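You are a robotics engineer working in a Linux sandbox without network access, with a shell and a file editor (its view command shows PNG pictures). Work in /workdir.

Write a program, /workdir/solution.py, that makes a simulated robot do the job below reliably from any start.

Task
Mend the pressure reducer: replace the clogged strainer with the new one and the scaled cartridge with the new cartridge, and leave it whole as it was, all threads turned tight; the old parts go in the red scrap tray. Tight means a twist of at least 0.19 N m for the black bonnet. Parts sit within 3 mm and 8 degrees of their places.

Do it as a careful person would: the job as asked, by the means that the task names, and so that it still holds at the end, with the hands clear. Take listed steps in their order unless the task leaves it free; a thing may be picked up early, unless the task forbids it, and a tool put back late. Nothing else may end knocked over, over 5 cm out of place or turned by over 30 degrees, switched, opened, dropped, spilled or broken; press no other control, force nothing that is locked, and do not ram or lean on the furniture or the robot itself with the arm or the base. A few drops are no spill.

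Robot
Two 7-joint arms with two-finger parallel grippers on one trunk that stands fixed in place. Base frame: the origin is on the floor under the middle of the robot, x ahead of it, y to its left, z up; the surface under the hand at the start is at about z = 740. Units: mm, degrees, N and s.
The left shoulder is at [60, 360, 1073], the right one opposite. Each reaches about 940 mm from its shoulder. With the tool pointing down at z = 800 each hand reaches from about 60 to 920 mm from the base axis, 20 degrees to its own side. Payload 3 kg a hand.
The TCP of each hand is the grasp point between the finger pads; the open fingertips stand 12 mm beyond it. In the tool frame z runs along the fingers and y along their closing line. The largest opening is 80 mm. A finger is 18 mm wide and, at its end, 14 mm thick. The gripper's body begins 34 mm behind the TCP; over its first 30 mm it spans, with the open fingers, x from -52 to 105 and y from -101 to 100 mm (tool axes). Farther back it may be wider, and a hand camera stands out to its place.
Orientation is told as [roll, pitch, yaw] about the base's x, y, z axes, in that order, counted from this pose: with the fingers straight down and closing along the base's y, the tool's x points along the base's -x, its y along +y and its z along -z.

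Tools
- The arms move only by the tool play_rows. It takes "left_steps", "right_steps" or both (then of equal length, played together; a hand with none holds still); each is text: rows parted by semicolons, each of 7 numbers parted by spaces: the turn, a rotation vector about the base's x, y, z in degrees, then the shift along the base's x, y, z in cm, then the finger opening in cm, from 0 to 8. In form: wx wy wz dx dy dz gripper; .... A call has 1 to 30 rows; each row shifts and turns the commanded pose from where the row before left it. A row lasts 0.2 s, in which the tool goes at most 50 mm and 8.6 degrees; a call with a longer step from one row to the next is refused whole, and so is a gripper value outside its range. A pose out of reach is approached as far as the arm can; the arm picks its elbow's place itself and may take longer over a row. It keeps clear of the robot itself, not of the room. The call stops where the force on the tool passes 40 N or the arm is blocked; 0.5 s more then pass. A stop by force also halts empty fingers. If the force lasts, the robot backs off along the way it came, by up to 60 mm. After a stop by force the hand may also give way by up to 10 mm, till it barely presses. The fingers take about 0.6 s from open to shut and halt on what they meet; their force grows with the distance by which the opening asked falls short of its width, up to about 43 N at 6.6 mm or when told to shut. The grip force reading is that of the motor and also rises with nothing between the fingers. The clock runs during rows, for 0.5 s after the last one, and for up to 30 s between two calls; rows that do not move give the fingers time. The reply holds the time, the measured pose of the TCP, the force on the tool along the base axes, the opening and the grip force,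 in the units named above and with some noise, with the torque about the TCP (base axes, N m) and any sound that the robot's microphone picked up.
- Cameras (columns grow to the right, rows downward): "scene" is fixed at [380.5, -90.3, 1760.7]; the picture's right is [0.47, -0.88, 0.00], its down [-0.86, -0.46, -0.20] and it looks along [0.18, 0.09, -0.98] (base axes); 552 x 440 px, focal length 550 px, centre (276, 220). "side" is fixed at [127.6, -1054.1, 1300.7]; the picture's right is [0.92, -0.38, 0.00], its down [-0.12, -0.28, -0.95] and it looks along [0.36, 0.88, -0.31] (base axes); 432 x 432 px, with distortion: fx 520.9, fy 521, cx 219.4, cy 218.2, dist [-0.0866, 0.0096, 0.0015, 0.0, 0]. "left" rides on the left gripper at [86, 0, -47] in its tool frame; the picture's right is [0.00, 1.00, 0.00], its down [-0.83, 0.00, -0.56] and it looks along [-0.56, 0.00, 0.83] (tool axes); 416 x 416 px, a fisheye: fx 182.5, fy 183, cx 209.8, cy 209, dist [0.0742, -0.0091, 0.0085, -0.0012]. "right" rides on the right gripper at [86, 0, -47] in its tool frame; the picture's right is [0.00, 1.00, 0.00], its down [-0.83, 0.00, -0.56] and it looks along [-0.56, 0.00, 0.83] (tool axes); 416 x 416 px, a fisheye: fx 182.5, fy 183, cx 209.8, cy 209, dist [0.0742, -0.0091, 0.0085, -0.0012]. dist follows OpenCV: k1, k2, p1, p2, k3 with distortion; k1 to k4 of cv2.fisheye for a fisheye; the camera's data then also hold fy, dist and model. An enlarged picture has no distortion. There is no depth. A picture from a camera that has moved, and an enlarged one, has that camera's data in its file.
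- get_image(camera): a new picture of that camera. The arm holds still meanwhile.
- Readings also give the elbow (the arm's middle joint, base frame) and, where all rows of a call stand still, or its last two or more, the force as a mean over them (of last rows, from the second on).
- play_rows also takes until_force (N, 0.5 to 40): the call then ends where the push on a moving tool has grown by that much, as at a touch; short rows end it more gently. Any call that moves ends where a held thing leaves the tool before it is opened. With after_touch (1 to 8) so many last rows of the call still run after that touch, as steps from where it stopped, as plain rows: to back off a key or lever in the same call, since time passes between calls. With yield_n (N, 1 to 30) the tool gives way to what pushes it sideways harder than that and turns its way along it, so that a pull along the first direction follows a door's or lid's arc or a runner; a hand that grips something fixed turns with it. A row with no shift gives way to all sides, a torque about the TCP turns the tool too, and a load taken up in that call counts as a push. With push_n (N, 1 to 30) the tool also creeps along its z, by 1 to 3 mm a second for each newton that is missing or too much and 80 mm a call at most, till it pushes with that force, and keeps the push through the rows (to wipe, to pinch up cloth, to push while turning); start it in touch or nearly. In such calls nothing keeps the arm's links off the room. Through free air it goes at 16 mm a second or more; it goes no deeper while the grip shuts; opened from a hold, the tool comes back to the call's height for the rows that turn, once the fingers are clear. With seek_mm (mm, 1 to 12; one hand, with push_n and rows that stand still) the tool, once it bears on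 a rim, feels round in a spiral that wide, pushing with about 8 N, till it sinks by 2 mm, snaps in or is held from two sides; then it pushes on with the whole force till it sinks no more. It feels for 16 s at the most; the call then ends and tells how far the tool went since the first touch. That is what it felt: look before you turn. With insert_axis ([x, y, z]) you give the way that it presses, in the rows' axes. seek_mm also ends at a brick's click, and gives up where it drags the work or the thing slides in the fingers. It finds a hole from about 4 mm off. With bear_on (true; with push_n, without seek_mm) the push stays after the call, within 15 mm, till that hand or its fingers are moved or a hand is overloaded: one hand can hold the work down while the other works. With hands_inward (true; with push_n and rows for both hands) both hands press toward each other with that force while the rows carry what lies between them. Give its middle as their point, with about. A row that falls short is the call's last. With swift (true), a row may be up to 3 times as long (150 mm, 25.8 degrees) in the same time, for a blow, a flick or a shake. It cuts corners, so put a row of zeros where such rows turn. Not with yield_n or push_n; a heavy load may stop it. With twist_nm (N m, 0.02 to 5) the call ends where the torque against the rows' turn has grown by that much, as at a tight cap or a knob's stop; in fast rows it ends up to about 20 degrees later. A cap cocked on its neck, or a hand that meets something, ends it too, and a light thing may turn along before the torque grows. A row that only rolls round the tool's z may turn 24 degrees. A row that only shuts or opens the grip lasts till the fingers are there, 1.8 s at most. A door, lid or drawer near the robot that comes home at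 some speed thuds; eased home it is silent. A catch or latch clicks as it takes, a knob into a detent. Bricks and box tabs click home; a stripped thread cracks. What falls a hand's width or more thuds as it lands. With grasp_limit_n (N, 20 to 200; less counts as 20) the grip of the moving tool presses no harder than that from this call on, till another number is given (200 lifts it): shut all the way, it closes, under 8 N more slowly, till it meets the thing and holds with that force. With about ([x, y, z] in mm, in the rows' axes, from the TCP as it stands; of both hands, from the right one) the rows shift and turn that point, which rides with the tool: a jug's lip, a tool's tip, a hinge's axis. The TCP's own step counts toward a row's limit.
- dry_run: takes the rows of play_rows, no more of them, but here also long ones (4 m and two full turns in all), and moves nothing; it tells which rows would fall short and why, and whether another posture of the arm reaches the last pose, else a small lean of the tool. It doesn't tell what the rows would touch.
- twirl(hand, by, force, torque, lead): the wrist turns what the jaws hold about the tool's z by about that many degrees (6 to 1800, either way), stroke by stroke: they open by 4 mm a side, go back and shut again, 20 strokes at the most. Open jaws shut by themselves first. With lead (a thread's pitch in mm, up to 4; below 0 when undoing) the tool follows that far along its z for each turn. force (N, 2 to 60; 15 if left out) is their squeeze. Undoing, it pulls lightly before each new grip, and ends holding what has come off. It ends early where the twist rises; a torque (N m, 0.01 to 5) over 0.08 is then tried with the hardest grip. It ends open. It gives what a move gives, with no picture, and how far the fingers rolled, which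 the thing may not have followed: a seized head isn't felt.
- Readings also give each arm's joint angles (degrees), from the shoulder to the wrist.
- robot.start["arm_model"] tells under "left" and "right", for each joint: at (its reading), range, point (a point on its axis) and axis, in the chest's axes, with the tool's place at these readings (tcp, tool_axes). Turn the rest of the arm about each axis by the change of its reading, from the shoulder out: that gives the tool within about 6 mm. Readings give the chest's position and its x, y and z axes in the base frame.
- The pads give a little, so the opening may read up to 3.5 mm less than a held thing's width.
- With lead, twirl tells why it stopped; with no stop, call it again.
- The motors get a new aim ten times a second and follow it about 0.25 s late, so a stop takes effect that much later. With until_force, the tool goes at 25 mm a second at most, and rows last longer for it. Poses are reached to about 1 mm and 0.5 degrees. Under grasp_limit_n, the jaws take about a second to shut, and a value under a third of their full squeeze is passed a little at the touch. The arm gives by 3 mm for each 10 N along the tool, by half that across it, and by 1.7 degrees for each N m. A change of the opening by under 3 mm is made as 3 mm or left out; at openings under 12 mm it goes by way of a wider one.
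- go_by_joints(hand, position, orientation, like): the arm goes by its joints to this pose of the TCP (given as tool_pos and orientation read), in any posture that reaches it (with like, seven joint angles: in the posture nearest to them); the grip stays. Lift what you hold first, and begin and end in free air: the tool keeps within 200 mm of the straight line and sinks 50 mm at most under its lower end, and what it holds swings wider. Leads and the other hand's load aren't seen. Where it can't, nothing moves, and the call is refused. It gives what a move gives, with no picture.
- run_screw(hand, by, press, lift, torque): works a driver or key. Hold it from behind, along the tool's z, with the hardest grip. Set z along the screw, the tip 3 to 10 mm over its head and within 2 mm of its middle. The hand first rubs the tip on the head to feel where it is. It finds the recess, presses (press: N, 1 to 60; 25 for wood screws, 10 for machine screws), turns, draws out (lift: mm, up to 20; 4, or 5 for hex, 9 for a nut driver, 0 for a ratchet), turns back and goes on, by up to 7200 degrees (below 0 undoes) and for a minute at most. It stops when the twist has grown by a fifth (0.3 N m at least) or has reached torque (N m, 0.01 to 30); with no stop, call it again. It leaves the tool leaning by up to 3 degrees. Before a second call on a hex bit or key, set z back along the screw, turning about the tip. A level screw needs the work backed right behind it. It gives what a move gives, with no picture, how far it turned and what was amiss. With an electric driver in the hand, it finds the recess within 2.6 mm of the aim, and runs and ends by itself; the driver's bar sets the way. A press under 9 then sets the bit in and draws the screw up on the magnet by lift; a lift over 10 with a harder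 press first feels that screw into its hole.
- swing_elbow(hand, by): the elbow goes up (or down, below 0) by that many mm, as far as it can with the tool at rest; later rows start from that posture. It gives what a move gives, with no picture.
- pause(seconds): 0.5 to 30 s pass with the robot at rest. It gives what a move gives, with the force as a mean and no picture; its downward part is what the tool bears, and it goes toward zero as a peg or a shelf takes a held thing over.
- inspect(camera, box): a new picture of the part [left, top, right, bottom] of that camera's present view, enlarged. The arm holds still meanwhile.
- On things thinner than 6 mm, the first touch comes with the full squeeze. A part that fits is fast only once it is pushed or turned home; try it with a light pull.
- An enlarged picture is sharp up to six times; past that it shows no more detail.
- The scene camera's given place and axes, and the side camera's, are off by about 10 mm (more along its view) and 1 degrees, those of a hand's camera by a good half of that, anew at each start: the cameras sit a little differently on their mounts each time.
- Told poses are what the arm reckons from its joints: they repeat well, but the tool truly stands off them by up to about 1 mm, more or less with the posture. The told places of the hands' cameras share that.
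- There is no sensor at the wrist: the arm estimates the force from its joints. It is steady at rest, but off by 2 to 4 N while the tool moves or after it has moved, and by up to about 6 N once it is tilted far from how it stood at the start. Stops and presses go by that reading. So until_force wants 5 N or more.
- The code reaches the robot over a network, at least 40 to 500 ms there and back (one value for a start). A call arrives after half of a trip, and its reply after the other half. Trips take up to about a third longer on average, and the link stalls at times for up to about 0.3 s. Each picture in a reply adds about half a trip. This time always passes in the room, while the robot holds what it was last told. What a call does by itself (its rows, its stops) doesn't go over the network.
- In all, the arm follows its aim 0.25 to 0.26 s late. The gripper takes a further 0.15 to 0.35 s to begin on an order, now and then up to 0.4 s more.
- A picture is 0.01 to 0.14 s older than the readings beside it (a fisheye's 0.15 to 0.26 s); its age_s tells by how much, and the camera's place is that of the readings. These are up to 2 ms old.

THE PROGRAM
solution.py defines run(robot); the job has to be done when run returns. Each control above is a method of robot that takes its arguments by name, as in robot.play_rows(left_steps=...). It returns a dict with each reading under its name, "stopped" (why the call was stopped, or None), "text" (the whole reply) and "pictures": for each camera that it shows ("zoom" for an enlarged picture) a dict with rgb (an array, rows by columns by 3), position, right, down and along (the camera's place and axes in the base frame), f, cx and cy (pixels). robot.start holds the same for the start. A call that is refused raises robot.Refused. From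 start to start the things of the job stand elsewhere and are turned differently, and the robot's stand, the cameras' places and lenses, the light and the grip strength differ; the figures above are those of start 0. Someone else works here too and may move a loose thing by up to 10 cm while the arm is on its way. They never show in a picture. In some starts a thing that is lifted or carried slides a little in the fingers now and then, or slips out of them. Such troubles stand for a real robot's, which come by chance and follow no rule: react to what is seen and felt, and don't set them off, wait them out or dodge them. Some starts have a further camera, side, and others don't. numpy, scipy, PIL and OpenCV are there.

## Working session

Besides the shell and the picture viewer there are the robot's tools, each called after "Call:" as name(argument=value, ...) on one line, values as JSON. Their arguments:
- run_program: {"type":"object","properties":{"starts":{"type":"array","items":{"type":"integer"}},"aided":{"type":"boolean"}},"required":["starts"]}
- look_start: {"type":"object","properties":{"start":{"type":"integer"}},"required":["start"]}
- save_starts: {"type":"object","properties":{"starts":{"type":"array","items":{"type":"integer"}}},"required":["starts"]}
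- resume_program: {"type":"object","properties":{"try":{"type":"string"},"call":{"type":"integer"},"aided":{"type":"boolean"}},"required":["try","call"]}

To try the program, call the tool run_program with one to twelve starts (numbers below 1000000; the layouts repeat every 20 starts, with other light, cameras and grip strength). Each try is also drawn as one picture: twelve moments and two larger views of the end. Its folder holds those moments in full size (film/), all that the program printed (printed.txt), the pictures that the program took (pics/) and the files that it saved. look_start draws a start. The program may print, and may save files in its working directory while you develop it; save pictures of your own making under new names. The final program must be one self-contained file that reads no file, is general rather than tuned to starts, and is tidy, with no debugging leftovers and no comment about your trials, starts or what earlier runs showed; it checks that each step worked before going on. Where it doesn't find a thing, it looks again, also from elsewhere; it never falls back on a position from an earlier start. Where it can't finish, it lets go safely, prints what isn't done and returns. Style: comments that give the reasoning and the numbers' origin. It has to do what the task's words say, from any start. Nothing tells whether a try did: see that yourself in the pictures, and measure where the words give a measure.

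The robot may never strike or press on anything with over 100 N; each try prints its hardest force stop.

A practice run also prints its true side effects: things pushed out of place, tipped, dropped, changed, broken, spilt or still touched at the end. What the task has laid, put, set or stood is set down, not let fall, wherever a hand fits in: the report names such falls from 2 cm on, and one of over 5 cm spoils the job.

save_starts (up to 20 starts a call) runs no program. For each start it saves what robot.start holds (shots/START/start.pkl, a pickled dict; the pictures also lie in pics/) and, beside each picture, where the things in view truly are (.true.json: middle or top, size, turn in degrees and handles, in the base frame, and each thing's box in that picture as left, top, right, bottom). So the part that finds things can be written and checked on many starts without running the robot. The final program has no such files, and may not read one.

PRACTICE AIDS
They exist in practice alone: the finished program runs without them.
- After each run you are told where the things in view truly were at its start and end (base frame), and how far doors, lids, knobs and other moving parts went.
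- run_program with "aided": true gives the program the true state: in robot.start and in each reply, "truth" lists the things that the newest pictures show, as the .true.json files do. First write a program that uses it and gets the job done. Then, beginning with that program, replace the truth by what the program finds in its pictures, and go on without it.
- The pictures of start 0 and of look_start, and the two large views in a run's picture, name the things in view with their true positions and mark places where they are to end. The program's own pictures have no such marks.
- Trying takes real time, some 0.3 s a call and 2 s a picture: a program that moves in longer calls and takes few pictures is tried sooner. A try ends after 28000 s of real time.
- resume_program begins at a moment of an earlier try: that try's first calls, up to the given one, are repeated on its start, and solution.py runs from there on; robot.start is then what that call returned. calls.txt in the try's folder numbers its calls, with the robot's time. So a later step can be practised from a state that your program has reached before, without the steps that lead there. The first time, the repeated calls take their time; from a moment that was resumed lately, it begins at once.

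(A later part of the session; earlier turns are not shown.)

View /tmp/a.png

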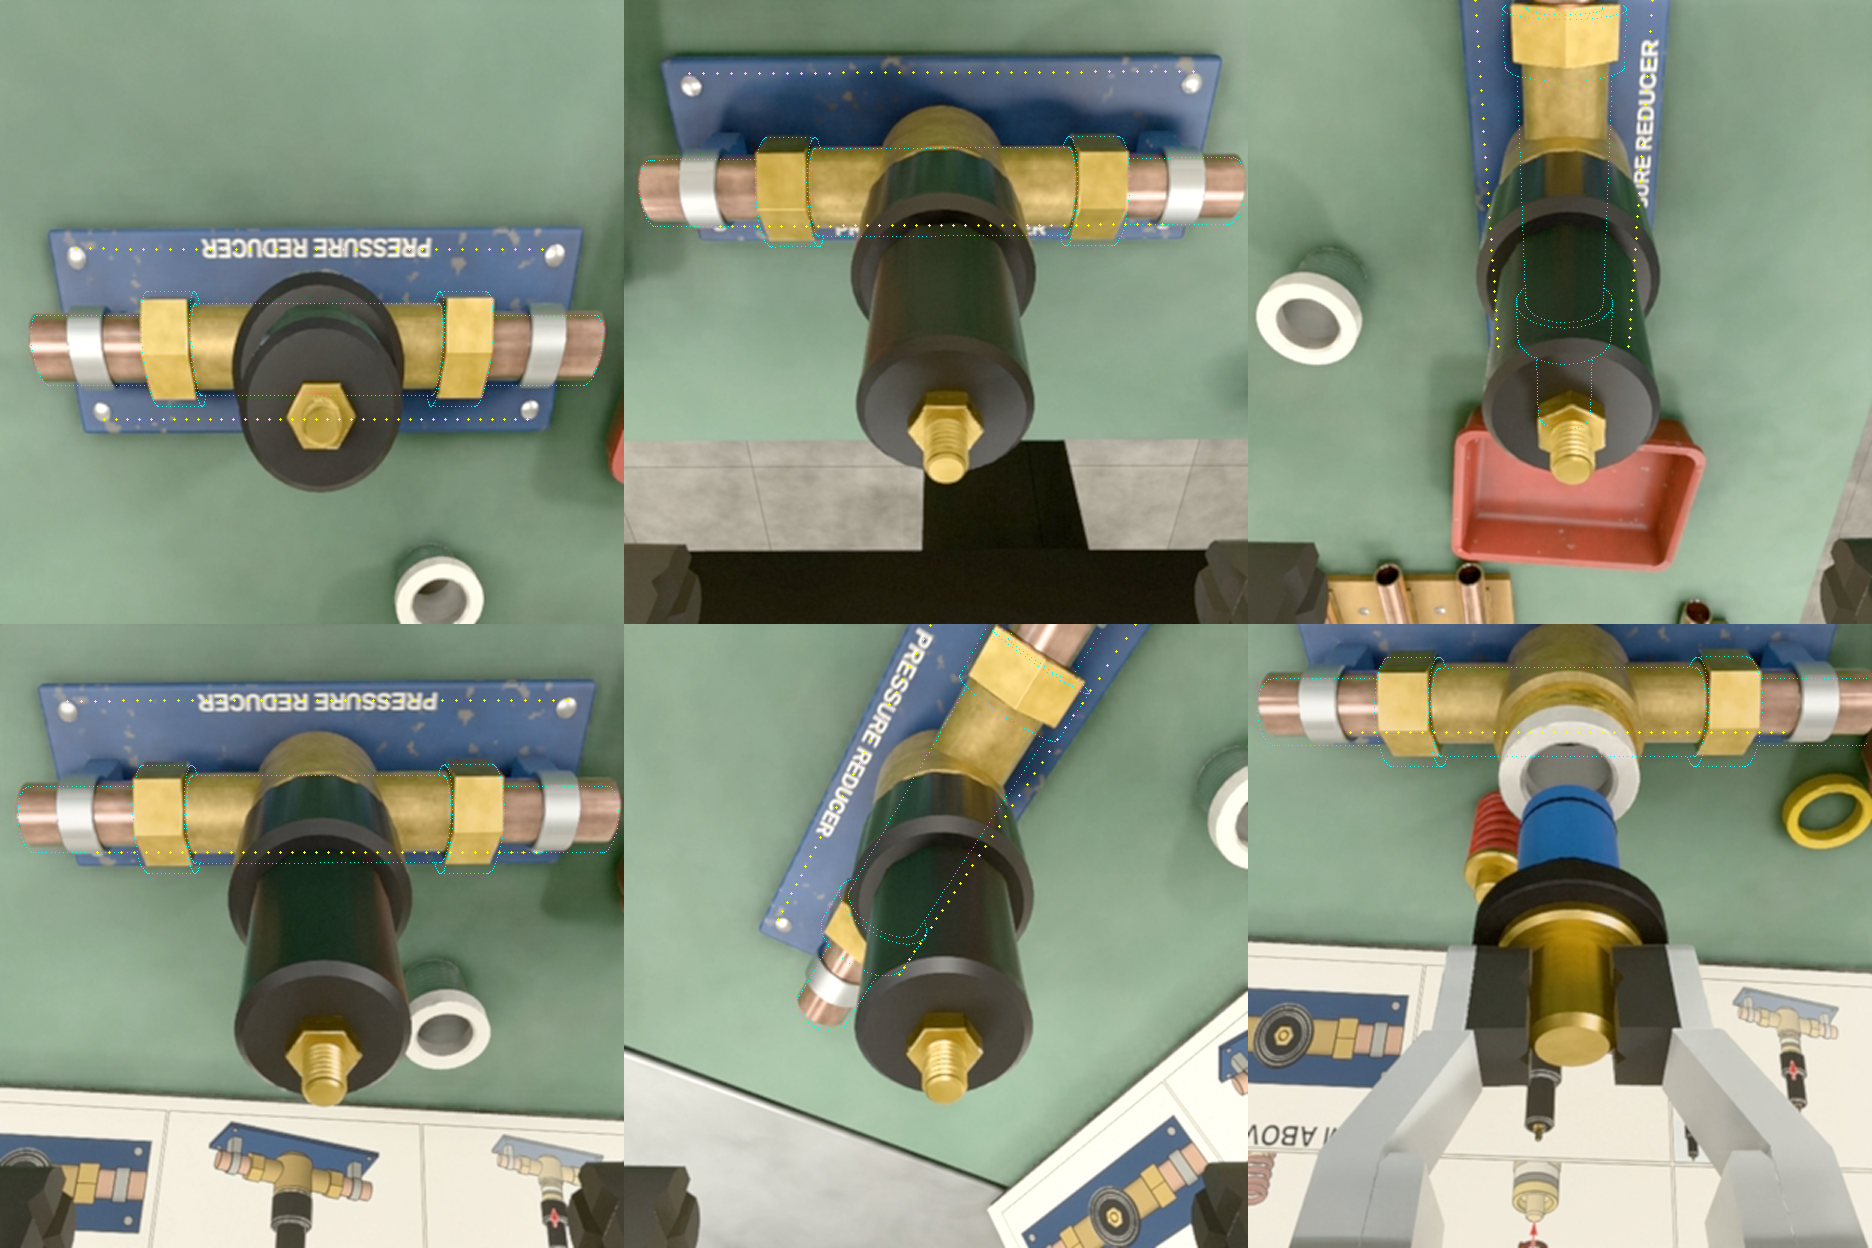

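```bash
cd /workdir; ls; ls dev dev/src; wc -l dev/src/p1.py dev/a1.py; cat dev/src/p1.py
```

```text
dev
mont.py
pics
runs
shots
solution.py
start0
dev:
a1.py
ba.py
ba2.py
col.py
colours.pkl
data.py
e1.py
e10.py
e2.py
e3.py
e4.py
e5.py
e6.py
e7.py
e8.py
e9.py
hough.py
lib0.py
models.py
mounts.pkl
out.pkl
src
t1.py
t2.py
vis.py

dev/src:
p1.py
  444 dev/src/p1.py
  243 dev/a1.py
  687 total
"""Mends the pressure reducer with the right arm and its hand camera.

The leaflet gives the order: bonnet, spring with its plate and slip ring come off and are stood on
the mat, the old cartridge and strainer go in the scrap tray, and the valve is built up again with
the new ones. Every part is a turned shape, so one routine finds them all: colour gives a rough
place and the edges of the known outline give the exact one, on the bench and in the fingers.

Units are mm, degrees and N. Places are in the base frame; a "height" counts from the bench top.
"""
import functools
import itertools
import math
from collections import namedtuple

import cv2
import numpy as np
from scipy import ndimage, optimize
from scipy.spatial.transform import Rotation

UP = np.array([0.0, 0.0, 1.0])
DOWN = np.diag([-1.0, 1.0, -1.0])   # the tool's axes at orientation [0, 0, 0]
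NOMINAL_BENCH = 740.0               # from the task; it only starts the search and is then measured


def unit(v):
    return v / np.maximum(np.linalg.norm(v, axis=-1, keepdims=True), 1e-9)


def turn(degrees):
    return Rotation.from_rotvec(degrees, degrees=True).as_matrix()


def attitude(angles):
    """The tool's axes for [roll, pitch, yaw]."""
    return Rotation.from_euler('xyz', angles, degrees=True).as_matrix() @ DOWN


def frame(axis):
    """Some right-handed axes whose third is the given one."""
    x = unit(np.cross([0, 1, 0] if abs(axis[1]) < 0.9 else [1, 0, 0], axis))
    return np.column_stack([x, np.cross(axis, x), axis])


def direction(tilt, heading):
    tilt, heading = math.radians(tilt), math.radians(heading)
    return np.array([math.sin(tilt) * math.cos(heading), math.sin(tilt) * math.sin(heading), math.cos(tilt)])


def angle(a, b):
    return math.degrees(math.acos(np.clip(a @ b, -1, 1)))


def lattice(*axes):
    return np.stack(np.meshgrid(*axes, indexing='ij'), -1).reshape(-1, len(axes))


def disc(radius):
    return cv2.getStructuringElement(cv2.MORPH_ELLIPSE, (2 * int(radius) + 1,) * 2)


def sample(image, uv):
    """The image between its pixels, zero outside. remap limits a map's sides, hence the folding."""
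    flat = uv.reshape(-1, 2).astype(np.float32)
    folded = np.pad(flat, ((0, 1024 - len(flat) % 1024), (0, 0))).reshape(-1, 1024, 2)
    values = cv2.remap(image, folded, None, cv2.INTER_LINEAR)
    return values.reshape(-1, *image.shape[2:])[:len(flat)].reshape(*uv.shape[:-1], *image.shape[2:])


# ------------------------------------------------------------------------------------------ parts

# Ranges of log(red / green), log(blue / green) and log(brightest), each counted from the mat's own
# colour, which takes out the lamp and the camera's cast. They span each paint from light to shade.
COLOURS = {
    'green': [((-0.5, 0.13), (-0.8, 0.16), (-1.1, 0.6))],
    'black': [((-9, 9), (-9, 9), (-9, -0.55)), ((0.12, 0.5), (-0.1, 0.5), (-9, 0.1))],   # and its grey sheen
    'brass': [((0.27, 0.66), (-9, -0.25), (-1.2, 9))],
    'yellow': [((0.3, 0.6), (-9, -0.4), (-0.8, 9))],
    'red': [((0.8, 9), (-1.1, 0.4), (-1.2, 9))],
    'brown': [((0.52, 0.95), (-1.3, -0.05), (-1.3, 0.65))],
    'white': [((0.13, 0.42), (-0.1, 0.32), (0.05, 9))],
    'blue': [((-9, 0.2), (0.38, 9), (-1.4, 9))],
    'dull': [((-0.3, 0.5), (-0.9, 0.3), (-1.0, 9))],   # mesh and scale, which look much like the mat
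}


class Solid:
    """A turned shape. The outline runs from the foot up the outside as (radius, z, colour to the next)."""

    CELL = 0.2

    def __init__(self, outline):
        self.rz = np.array([corner[:2] for corner in outline], float)
        self.radius, self.height = self.rz.max(0)
        section = np.zeros((int(self.height / self.CELL) + 5, int(self.radius / self.CELL) + 4), np.uint8)
        cv2.fillPoly(section, [np.round(self.rz / self.CELL + [0, 1]).astype(np.int32)], 1)
        # Shrunk by a cell, so that a point on the skin does not hide itself.
        self.section = cv2.erode(section, np.ones((3, 3), np.uint8), borderType=cv2.BORDER_REFLECT) > 0
        skin, paint = [], []
        for (*start, colour), (*end, _) in zip(outline, outline[1:]):
            for r, z in np.linspace(start, end, int(math.dist(start, end) / 0.6) + 2):
                skin.append(self.circle(r, z, 0.6))
                paint += [colour] * len(skin[-1])
        self.skin, self.paint = np.vstack(skin), np.array(paint)
        self.colours = sorted(set(paint) - {''})

    @staticmethod
    def circle(r, z, step):
        around = np.linspace(0, 2 * math.pi, int(2 * math.pi * r / step), endpoint=False)
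        return np.column_stack([r * np.cos(around), r * np.sin(around), np.full(len(around), z)])

    def inside(self, points):
        rows, columns = self.section.shape
        r = np.minimum(np.hypot(points[..., 0], points[..., 1]) / self.CELL + 0.5, columns - 1)
        z = np.clip(points[..., 2] / self.CELL + 1.5, 0, rows - 1)
        return self.section[z.astype(int), r.astype(int)]

    def rest(self, axis):
        """How high its middle lies when it touches a level top with its axis so."""
        r, z = self.rz.T
        return np.max(r * math.hypot(*axis[:2]) - (z - self.height / 2) * axis[2])

    def edges(self, eye, step):
        """Points and tangents of its rims, and of its flanks as seen from the eye (own axes)."""
        points = [self.circle(r, z, step) for r, z in self.rz]
        tangents = [unit(np.cross(UP, rim)) for rim in points]
        bearing, away = math.atan2(eye[1], eye[0]), math.hypot(eye[0], eye[1])
        for (r0, z0), (r1, z1) in zip(self.rz, self.rz[1:]):
            if z1 - z0 < 2:
                continue
            reach = r0 + (r1 - r0) / (z1 - z0) * (eye[2] - z0)
            if abs(reach) < away:
                for side in (bearing + math.acos(reach / away), bearing - math.acos(reach / away)):
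                    ends = np.array([[r * math.cos(side), r * math.sin(side), z] for r, z in ((r0, z0), (r1, z1))])
                    points.append(np.linspace(*ends, int((z1 - z0) / step) + 2)[1:-1])
                    tangents.append(np.tile(unit(ends[1] - ends[0]), (len(points[-1]), 1)))
        return np.vstack(points), np.vstack(tangents)

    @functools.cache
    def template(self, polar):
        """Its look from far off at this angle to its axis, as (colour, places, weight of each).

        Places lie along and across the axis from its middle. Each colour counts for the part where
        it belongs and against it just outside, so that a big patch of that colour scores little.
        """
        points = self.skin - [0, 0, self.height / 2]
        order = np.argsort(points @ direction(polar, 0))
        half = int(math.hypot(self.radius, self.height / 2)) + 8
        cells = np.round(np.column_stack([points @ direction(polar - 90, 0), points[:, 1]])).astype(int) + half
        picture = np.full((2 * half + 1,) * 2, '-', self.paint.dtype)
        picture[tuple(cells[order].T)] = self.paint[order]
        gap, nearest = ndimage.distance_transform_edt(picture == '-', return_indices=True)
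        inner = {c: np.argwhere(picture == c) for c in self.colours if np.sum(picture == c) > 25}
        total = sum(math.sqrt(len(cells)) for cells in inner.values())
        marks = []
        for colour, cells in inner.items():
            outer = np.argwhere((gap > 1.5) & (gap < 5) & (picture[tuple(nearest)] == colour))
            share = math.sqrt(len(cells)) / total
            for places, weight in ((cells, share), (outer, -0.7 * share)):
                if len(places) > 10 and (weight > 0 or colour != 'dull'):
                    places = np.random.default_rng(0).permutation(places)[:40] - half
                    marks.append((colour, places.astype(np.float32), weight / len(places)))
        return marks


class Body:
    """A solid at a place: the middle of its foot and the way from there to its top."""

    def __init__(self, solid, foot, axis=UP):
        self.solid, self.foot, self.axis = solid, np.array(foot, float), np.array(axis, float)
        self.rot = frame(self.axis)
        self.centre = self.foot + self.axis * solid.height / 2
        self.tilt = angle(self.axis, UP)

    @classmethod
    def about(cls, solid, centre, axis):
        return cls(solid, centre - axis * solid.height / 2, axis)

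    def inside(self, points):
        return self.solid.inside((points - self.foot) @ self.rot)

    def skin(self, every):
        return self.foot + self.solid.skin[::every] @ self.rot.T

    def nudged(self, change):
        """Shifted by the first three numbers and tipped about its middle by the last two."""
        return Body.about(self.solid, self.centre + change[:3], turn(self.rot[:, :2] @ change[3:]) @ self.axis)

    def carried(self, rot, shift):
        return Body(self.solid, rot @ self.foot + shift, rot @ self.axis)


# The outlines were measured in enlarged pictures from the hand camera, to about 0.2 mm.
def strainer(mesh, flange):
    return Solid([(0, 0, mesh), (14.2, 1.1, mesh), (14.2, 30, flange), (19, 30.3, flange), (19, 38.6, flange),
                  (13.3, 39, flange), (12.1, 37.8, ''), (12.1, 30, ''), (0, 30, '')])


def cartridge(barrel, metal):
    return Solid([(0, 0, barrel), (11.6, 1.5, barrel), (11.6, 34, 'black'), (19, 34.5, 'black'), (19, 39.5, 'black'),
                  (13.9, 40, metal), (14, 42, metal), (13, 43, metal), (7.6, 43, metal), (7.6, 57.5, metal),
                  (6.1, 59, metal), (0, 59, '')])


def plate_top(z):
    return [(r, z + dz, 'brass') for r, dz in
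            ((12.4, 0.3), (12.5, 3), (11.5, 4), (7, 4), (7, 14), (6, 15), (0, 15))]


BONNET = Solid([(0, 0, 'black'), (24.4, 0.2, 'black'), (24.7, 32.8, 'black'), (21.8, 36, 'black'), (18.1, 36, 'black'),
                (18.1, 85, 'black'), (16.1, 87, 'black'), (6.8, 87, 'brass'), (6.7, 92, 'brass'), (4, 92.4, 'brass'),
                (3.9, 101.6, 'brass'), (0, 102, '')])
RING = Solid([(14.5, 0.7, 'yellow'), (19, 0.4, 'yellow'), (19, 7.6, 'yellow'), (15.3, 8, 'yellow'),
              (14.5, 7.2, 'yellow'), (14.5, 0.7, '')])
CAPPED_SPRING = Solid([(0, 0, 'red'), (12, 3, 'red'), (12, 40, 'brass')] + plate_top(40))
BARE_SPRING = Solid([(0, 0, 'red'), (11, 0.5, 'red'), (12, 3, 'red'), (12, 37, 'red'), (11, 39.5, 'red'),
                     (8.5, 39.5, ''), (0, 20, '')])
PLATE = Solid([(0, 0, 'brass'), (6, 0, 'brass'), (7.4, 1.4, 'brass'), (7.4, 7, 'brass')] + plate_top(7))
VALVE = Solid([(0, 0, 'brass'), (22.8, 0, 'brass'), (23, 38, 'brass'), (21, 40, 'brass'), (19.5, 40, 'brass'),
               (19.5, 51, 'brass'), (18.5, 52, 'brass'), (16.2, 52, 'brass'), (15, 50.7, ''), (15, 36, ''), (0, 36, '')])
PIPES = Solid([(0, 0, ''), (11, 0, ''), (11, 39, ''), (18, 39, ''), (18, 55, ''), (14.5, 55, ''), (14.5, 139, ''),
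               (18, 139, ''), (18, 155, ''), (11, 155, ''), (11, 194, ''), (0, 194, '')])
VALVE_FOOT, PIPES_HEIGHT = 22, 42

# seat: the height of its foot in the whole valve. key: the colour that it is sought by.
# hold: how far up from its foot the fingers end, just over what is wider. width: its width there.
Part = namedtuple('Part', 'solid key seat hold width')
PARTS = {
    'bonnet': Part(BONNET, 'black', 66, 61, 36.2),
    'spring plate': Part(PLATE, 'brass', 125, 12.5, 14),
    'spring': Part(CAPPED_SPRING, 'red', 92, 14, 24),
    'slip ring': Part(RING, 'yellow', 89, 1.2, 38),
    'old cartridge': Part(cartridge('dull', 'dull'), 'black', 49, 44.5, 15.2),
    'old strainer': Part(strainer('brown', 'brown'), 'brown', 44, 32, 38),
    'new strainer': Part(strainer('dull', 'white'), 'white', 44, 32, 38),
    'new cartridge': Part(cartridge('blue', 'brass'), 'black', 49, 44.5, 15.2),
}


# ----------------------------------------------------------------------------------------- vision

class Hand:
    """Where the fingers and the gripper's body hide things from the camera."""

    def __init__(self, pos, rot, gap):
        self.pos, self.rot, self.gap = pos, rot, gap

    def inside(self, points):
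        x, y, z = np.moveaxis((points - self.pos) @ self.rot, -1, 0)
        out = abs(y) - self.gap / 2
        finger = (abs(x) < 10) & (z < 13) & (out > 0.3 * np.maximum(-z - 14, 0) - 0.5)
        return finger & (out < 15 + np.clip(-z - 3, 0, 14)) | (abs(x) < 24) & (z < -32)


class View:
    """A picture with its camera, corrected by the mount's shift and turn (camera axes)."""

    def __init__(self, picture, mount, hand, mat):
        self.picture, self.hand, self.mat = picture, hand, mat
        self.told = np.column_stack([picture['right'], picture['down'], picture['along']])
        self.eye = picture['position'] + self.told @ mount[:3]
        self.rot = self.told @ turn(mount[3:])
        self.rgb = picture['rgb'].astype(np.float32)
        self.maps = {}

    def project(self, points):
        lens = self.picture
        x, y, z = np.moveaxis((points - self.eye) @ self.rot, -1, 0)
        if lens.get('model') == 'fisheye':
            r = np.maximum(np.hypot(x, y), 1e-9)
            off_axis = np.minimum(np.arctan2(r, z), math.pi / 2)
            scale = off_axis * np.polyval([*lens['dist'][::-1], 1], off_axis ** 2) / r
        else:
            scale = 1 / np.maximum(z, 1)
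        return np.stack([lens['f'] * x * scale + lens['cx'] - 0.5,
                         lens.get('fy', lens['f']) * y * scale + lens['cy'] - 0.5], -1)

    def sees(self, points, others):
        """Which points are in the picture, with neither the hand nor one of the others in front."""
        uv = self.project(points)
        size = np.array(self.rgb.shape[1::-1])
        seen = np.all((uv > 3) & (uv < size - 4), axis=-1)
        if self.picture.get('model') == 'fisheye':
            seen &= np.linalg.norm(uv - size / 2, axis=-1) < size[0] / 2 - 4
        steps = np.concatenate([np.arange(0.5, 8, 0.5), np.arange(8, 90, 2), np.arange(90, 330, 6)])
        toward = self.eye - points
        reach = np.minimum(steps, np.linalg.norm(toward, axis=1, keepdims=True))
        rays = points[:, None] + unit(toward)[:, None] * reach[..., None]
        for other in [*others, self.hand]:
            seen[seen] = ~other.inside(rays[seen]).any(1)
        return seen

    def colour(self, name):
        """How well each pixel fits this colour, from 0 to 1. The 6 keeps dark grain from counting."""
        if 'tones' not in self.maps:
            tone = np.log((cv2.GaussianBlur(self.rgb, (0, 0), 0.6) + 6) / (self.mat + 6)).astype(np.float32)
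            self.maps['tones'] = tone[..., 0] - tone[..., 1], tone[..., 2] - tone[..., 1], tone.max(2)
        if name not in self.maps:
            fits = [[np.clip(0.5 + np.minimum(tone - low, high - tone) / ramp, 0, 1)
                     for tone, (low, high), ramp in zip(self.maps['tones'], ranges, (0.1, 0.15, 0.5))]
                    for ranges in COLOURS[name]]
            self.maps[name] = np.min(fits, 1).max(0)
        return self.maps[name]

    def edge_map(self, blur):
        """Each pixel's edge as a vector at twice its angle. Its length levels off at 1, and the
        slopes are those of log colour, so that a faint rim in the shade counts like a bright one."""
        if blur not in self.maps:
            tone = cv2.GaussianBlur(np.log(self.rgb + 25), (0, 0), blur)
            dx, dy = (cv2.Sobel(tone, cv2.CV_32F, *way, scale=blur / 8) for way in ((1, 0), (0, 1)))
            size = np.sqrt((dx * dx + dy * dy).sum(2))
            doubled = np.dstack([(dx * dx - dy * dy).sum(2), (2 * dx * dy).sum(2)])
            self.maps[blur] = doubled / (size * (size + 0.04) + 1e-9)[..., None]
        return self.maps[blur]

    def outline(self, body, others, step):
        """The body's visible edge points, as pixels, normals, and the pixels' answer to a nudge."""
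        points, tangents = body.solid.edges((self.eye - body.foot) @ body.rot, step)
        points = body.foot + points @ body.rot.T
        seen = self.sees(points, [body, *others])
        points, uv = points[seen], self.project(points[seen])
        along = unit(self.project(points + 0.1 * tangents[seen] @ body.rot.T) - uv)
        moves = [*np.eye(3), *(np.radians(np.cross(way, points - body.centre)) for way in body.rot.T[:2])]
        answer = np.stack([(self.project(points + 0.1 * move) - uv) / 0.1 for move in moves], -1)
        return uv, np.column_stack([along[:, 1], -along[:, 0]]), answer

    def nearest_edges(self, uv, normals, reach):
        """How far along its normal each pixel is from a like edge, and how clear that edge is."""
        if 'soft' not in self.maps:
            self.maps['soft'] = cv2.GaussianBlur(np.sqrt(self.rgb), (0, 0), 0.8)
        steps = np.arange(-reach - 1, reach + 1.01, 0.5)
        line = uv[:, None] + steps[:, None] * normals[:, None]
        tones = sample(self.maps['soft'], line)
        slope = np.linalg.norm(tones[:, 2:] - tones[:, :-2], axis=2)
        before, here, after = slope[:, :-2], slope[:, 1:-1], slope[:, 2:]
        likeness = (sample(self.edge_map(1), line[:, 2:-2]) * doubled(normals)[:, None]).sum(2)
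        merit = np.maximum(likeness, 0) * ((here >= before) & (here > after))
        best = np.arange(len(uv)), np.argmax(merit * np.exp(-(steps[2:-2] / reach) ** 2), 1)
        vertex = 0.25 * (before - after)[best] / np.minimum((before - 2 * here + after)[best], -1e-6)
        return steps[2:-2][best[1]] + np.clip(vertex, -0.25, 0.25), merit[best]

    def likeness(self, body, others):
        """The share of the body's visible skin that has its colour, in the worst of its colours.
        None if too little of it shows to tell."""
        every = len(body.solid.skin) // 700 + 1
        points, paint = body.skin(every), body.solid.paint[::every]
        seen = self.sees(points, [body, *others])
        shares = [sample(self.colour(c), self.project(points[seen & (paint == c)])).mean()
                  for c in body.solid.colours if np.sum(seen & (paint == c)) >= 12]
        return min(shares) if shares else None


def doubled(normals):
    x, y = normals.T
    return np.column_stack([x * x - y * y, 2 * x * y]).astype(np.float32)


def refine(view, body, others, guess, span, tilt, reaches):
    """Draws the outline onto the nearest edges (Gauss-Newton), with a weak pull towards the guess.
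    Gives the body and the share of its outline that then lies on an edge."""
    stiffness = np.diag([0, 0, 0, tilt ** -2, tilt ** -2])
    stiffness[:3, :3] = np.linalg.inv(span @ span.T)
    for reach in reaches:
        uv, normals, answer = view.outline(body, others, 1.5)
        if len(uv) < 30:
            return body, 0
        off, merit = view.nearest_edges(uv, normals, reach)
        slopes = (normals[:, :, None] * answer).sum(1)
        pull = np.concatenate([guess.centre - body.centre, np.degrees(np.cross(body.axis, guess.axis) @ body.rot[:, :2])])
        change = np.zeros(5)
        for _ in range(5):
            # Neighbouring points err alike, so each counts for a third; far ones hardly count.
            weight = merit / 3 / (1 + (3 * (off - slopes @ change) / reach) ** 2) ** 2
            change = np.linalg.solve(slopes.T @ (slopes * weight[:, None]) + stiffness,
                                     slopes.T @ (weight * off) + stiffness @ pull)
        body = body.nudged(change)
    return body, np.mean(merit * np.exp(-0.5 * (off - slopes @ change) ** 2))


def fit(view, guess, others, span, tilt=0.01):
    """The body near the guess that suits the picture best, and how well (0 to 1).

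    span holds the half axes of the room to search, tilt is how far it may lean from the guess.
    """
    uv, normals, answer = view.outline(guess, others, 2.5)
    if len(uv) < 20:
        return guess, 0
    answer = answer[:, :, :3] @ span
    slopes = (normals[:, :, None] * answer).sum(1)
    # The search is spaced by what shows: finely across the view, coarsely along it.
    power, ways = np.linalg.eigh(slopes.T @ slopes / len(uv))
    pixels = np.sqrt(np.maximum(power, 1e-9))
    spacing = 1.3
    while np.prod(2 * (pixels // spacing) + 1) > 9000:
        spacing *= 1.15
    offsets = lattice(*(np.arange(-n, n + 1) * spacing for n in pixels // spacing))
    offsets = offsets[np.linalg.norm(offsets / pixels, axis=1) <= 1]
    shifts = offsets / pixels @ ways.T
    places = uv + (shifts @ answer.reshape(-1, 3).T).reshape(len(shifts), -1, 2)
    scores = (sample(view.edge_map(1 if spacing < 2 else 2), places) * doubled(normals)).sum(2).mean(1)
    reaches = (3, 2, 1.5, 1.5) if tilt < 1 else (5, 4, 3, 2, 1.5, 1.5)
    found = []
    for _ in range(3):
        best = np.argmax(scores)
        start = guess.nudged(np.concatenate([span @ shifts[best], [0, 0]]))
        found.append(refine(view, start, others, guess, span, tilt, reaches))
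        scores[np.linalg.norm(offsets - offsets[best], axis=1) < 1.9 * spacing] = -1
    body, score = max(found, key=lambda result: result[1])
    # Edges alone can be had from clutter; the colours must be right too, in two thirds at least.
    return body, score * min(1, 1.5 * (view.likeness(body, others) or 0))


def colour_scores(view, solid, centres, axis):
    """How much the picture looks like the solid with this axis, at each of the centres."""
    toward = unit(view.eye - centres)
    cosine = np.clip(toward @ axis, -1, 1)
    along = unit(axis - cosine[:, None] * toward + [1e-6, 0, 0])
    uv = view.project(centres)
    ways = np.stack([view.project(centres + way) - uv for way in (along, np.cross(toward, along))], 1)
    polars = 10 * np.round(np.degrees(np.arccos(cosine)) / 10).astype(int)
    scores = np.zeros(len(centres))
    for polar in np.unique(polars):
        these = polars == polar
        for colour, places, weight in solid.template(polar):
            scores[these] += weight * sample(view.colour(colour), uv[these, None] + places @ ways[these]).sum(1)
    return scores


def suggestions(view, solid, key, ground, axes, count):
    """The likeliest places by colour alone, of the solid resting on the points of ground."""
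    size = view.picture['f'] * solid.radius / np.linalg.norm(view.eye - ground, axis=1).min()
    nearby = cv2.blur(view.colour(key), (int(2 * size) + 1,) * 2)
    rows = []
    for axis in axes:
        centres = ground + UP * solid.rest(axis)
        centres = centres[sample(nearby, view.project(centres)) > 0.04]
        rows.append(np.column_stack([colour_scores(view, solid, centres, axis), centres, np.tile(axis, (len(centres), 1))]))
    rows = np.vstack(rows)
    bodies = []
    while len(bodies) < count and np.any(rows[:, 0] > 0.25):
        best = rows[np.argmax(rows[:, 0])]
        bodies.append(Body.about(solid, best[1:4], best[4:]))
        bodies[-1].score = best[0]
        rows = rows[np.linalg.norm(rows[:, 1:3] - best[1:3], axis=1) > solid.radius]
    return bodies
```

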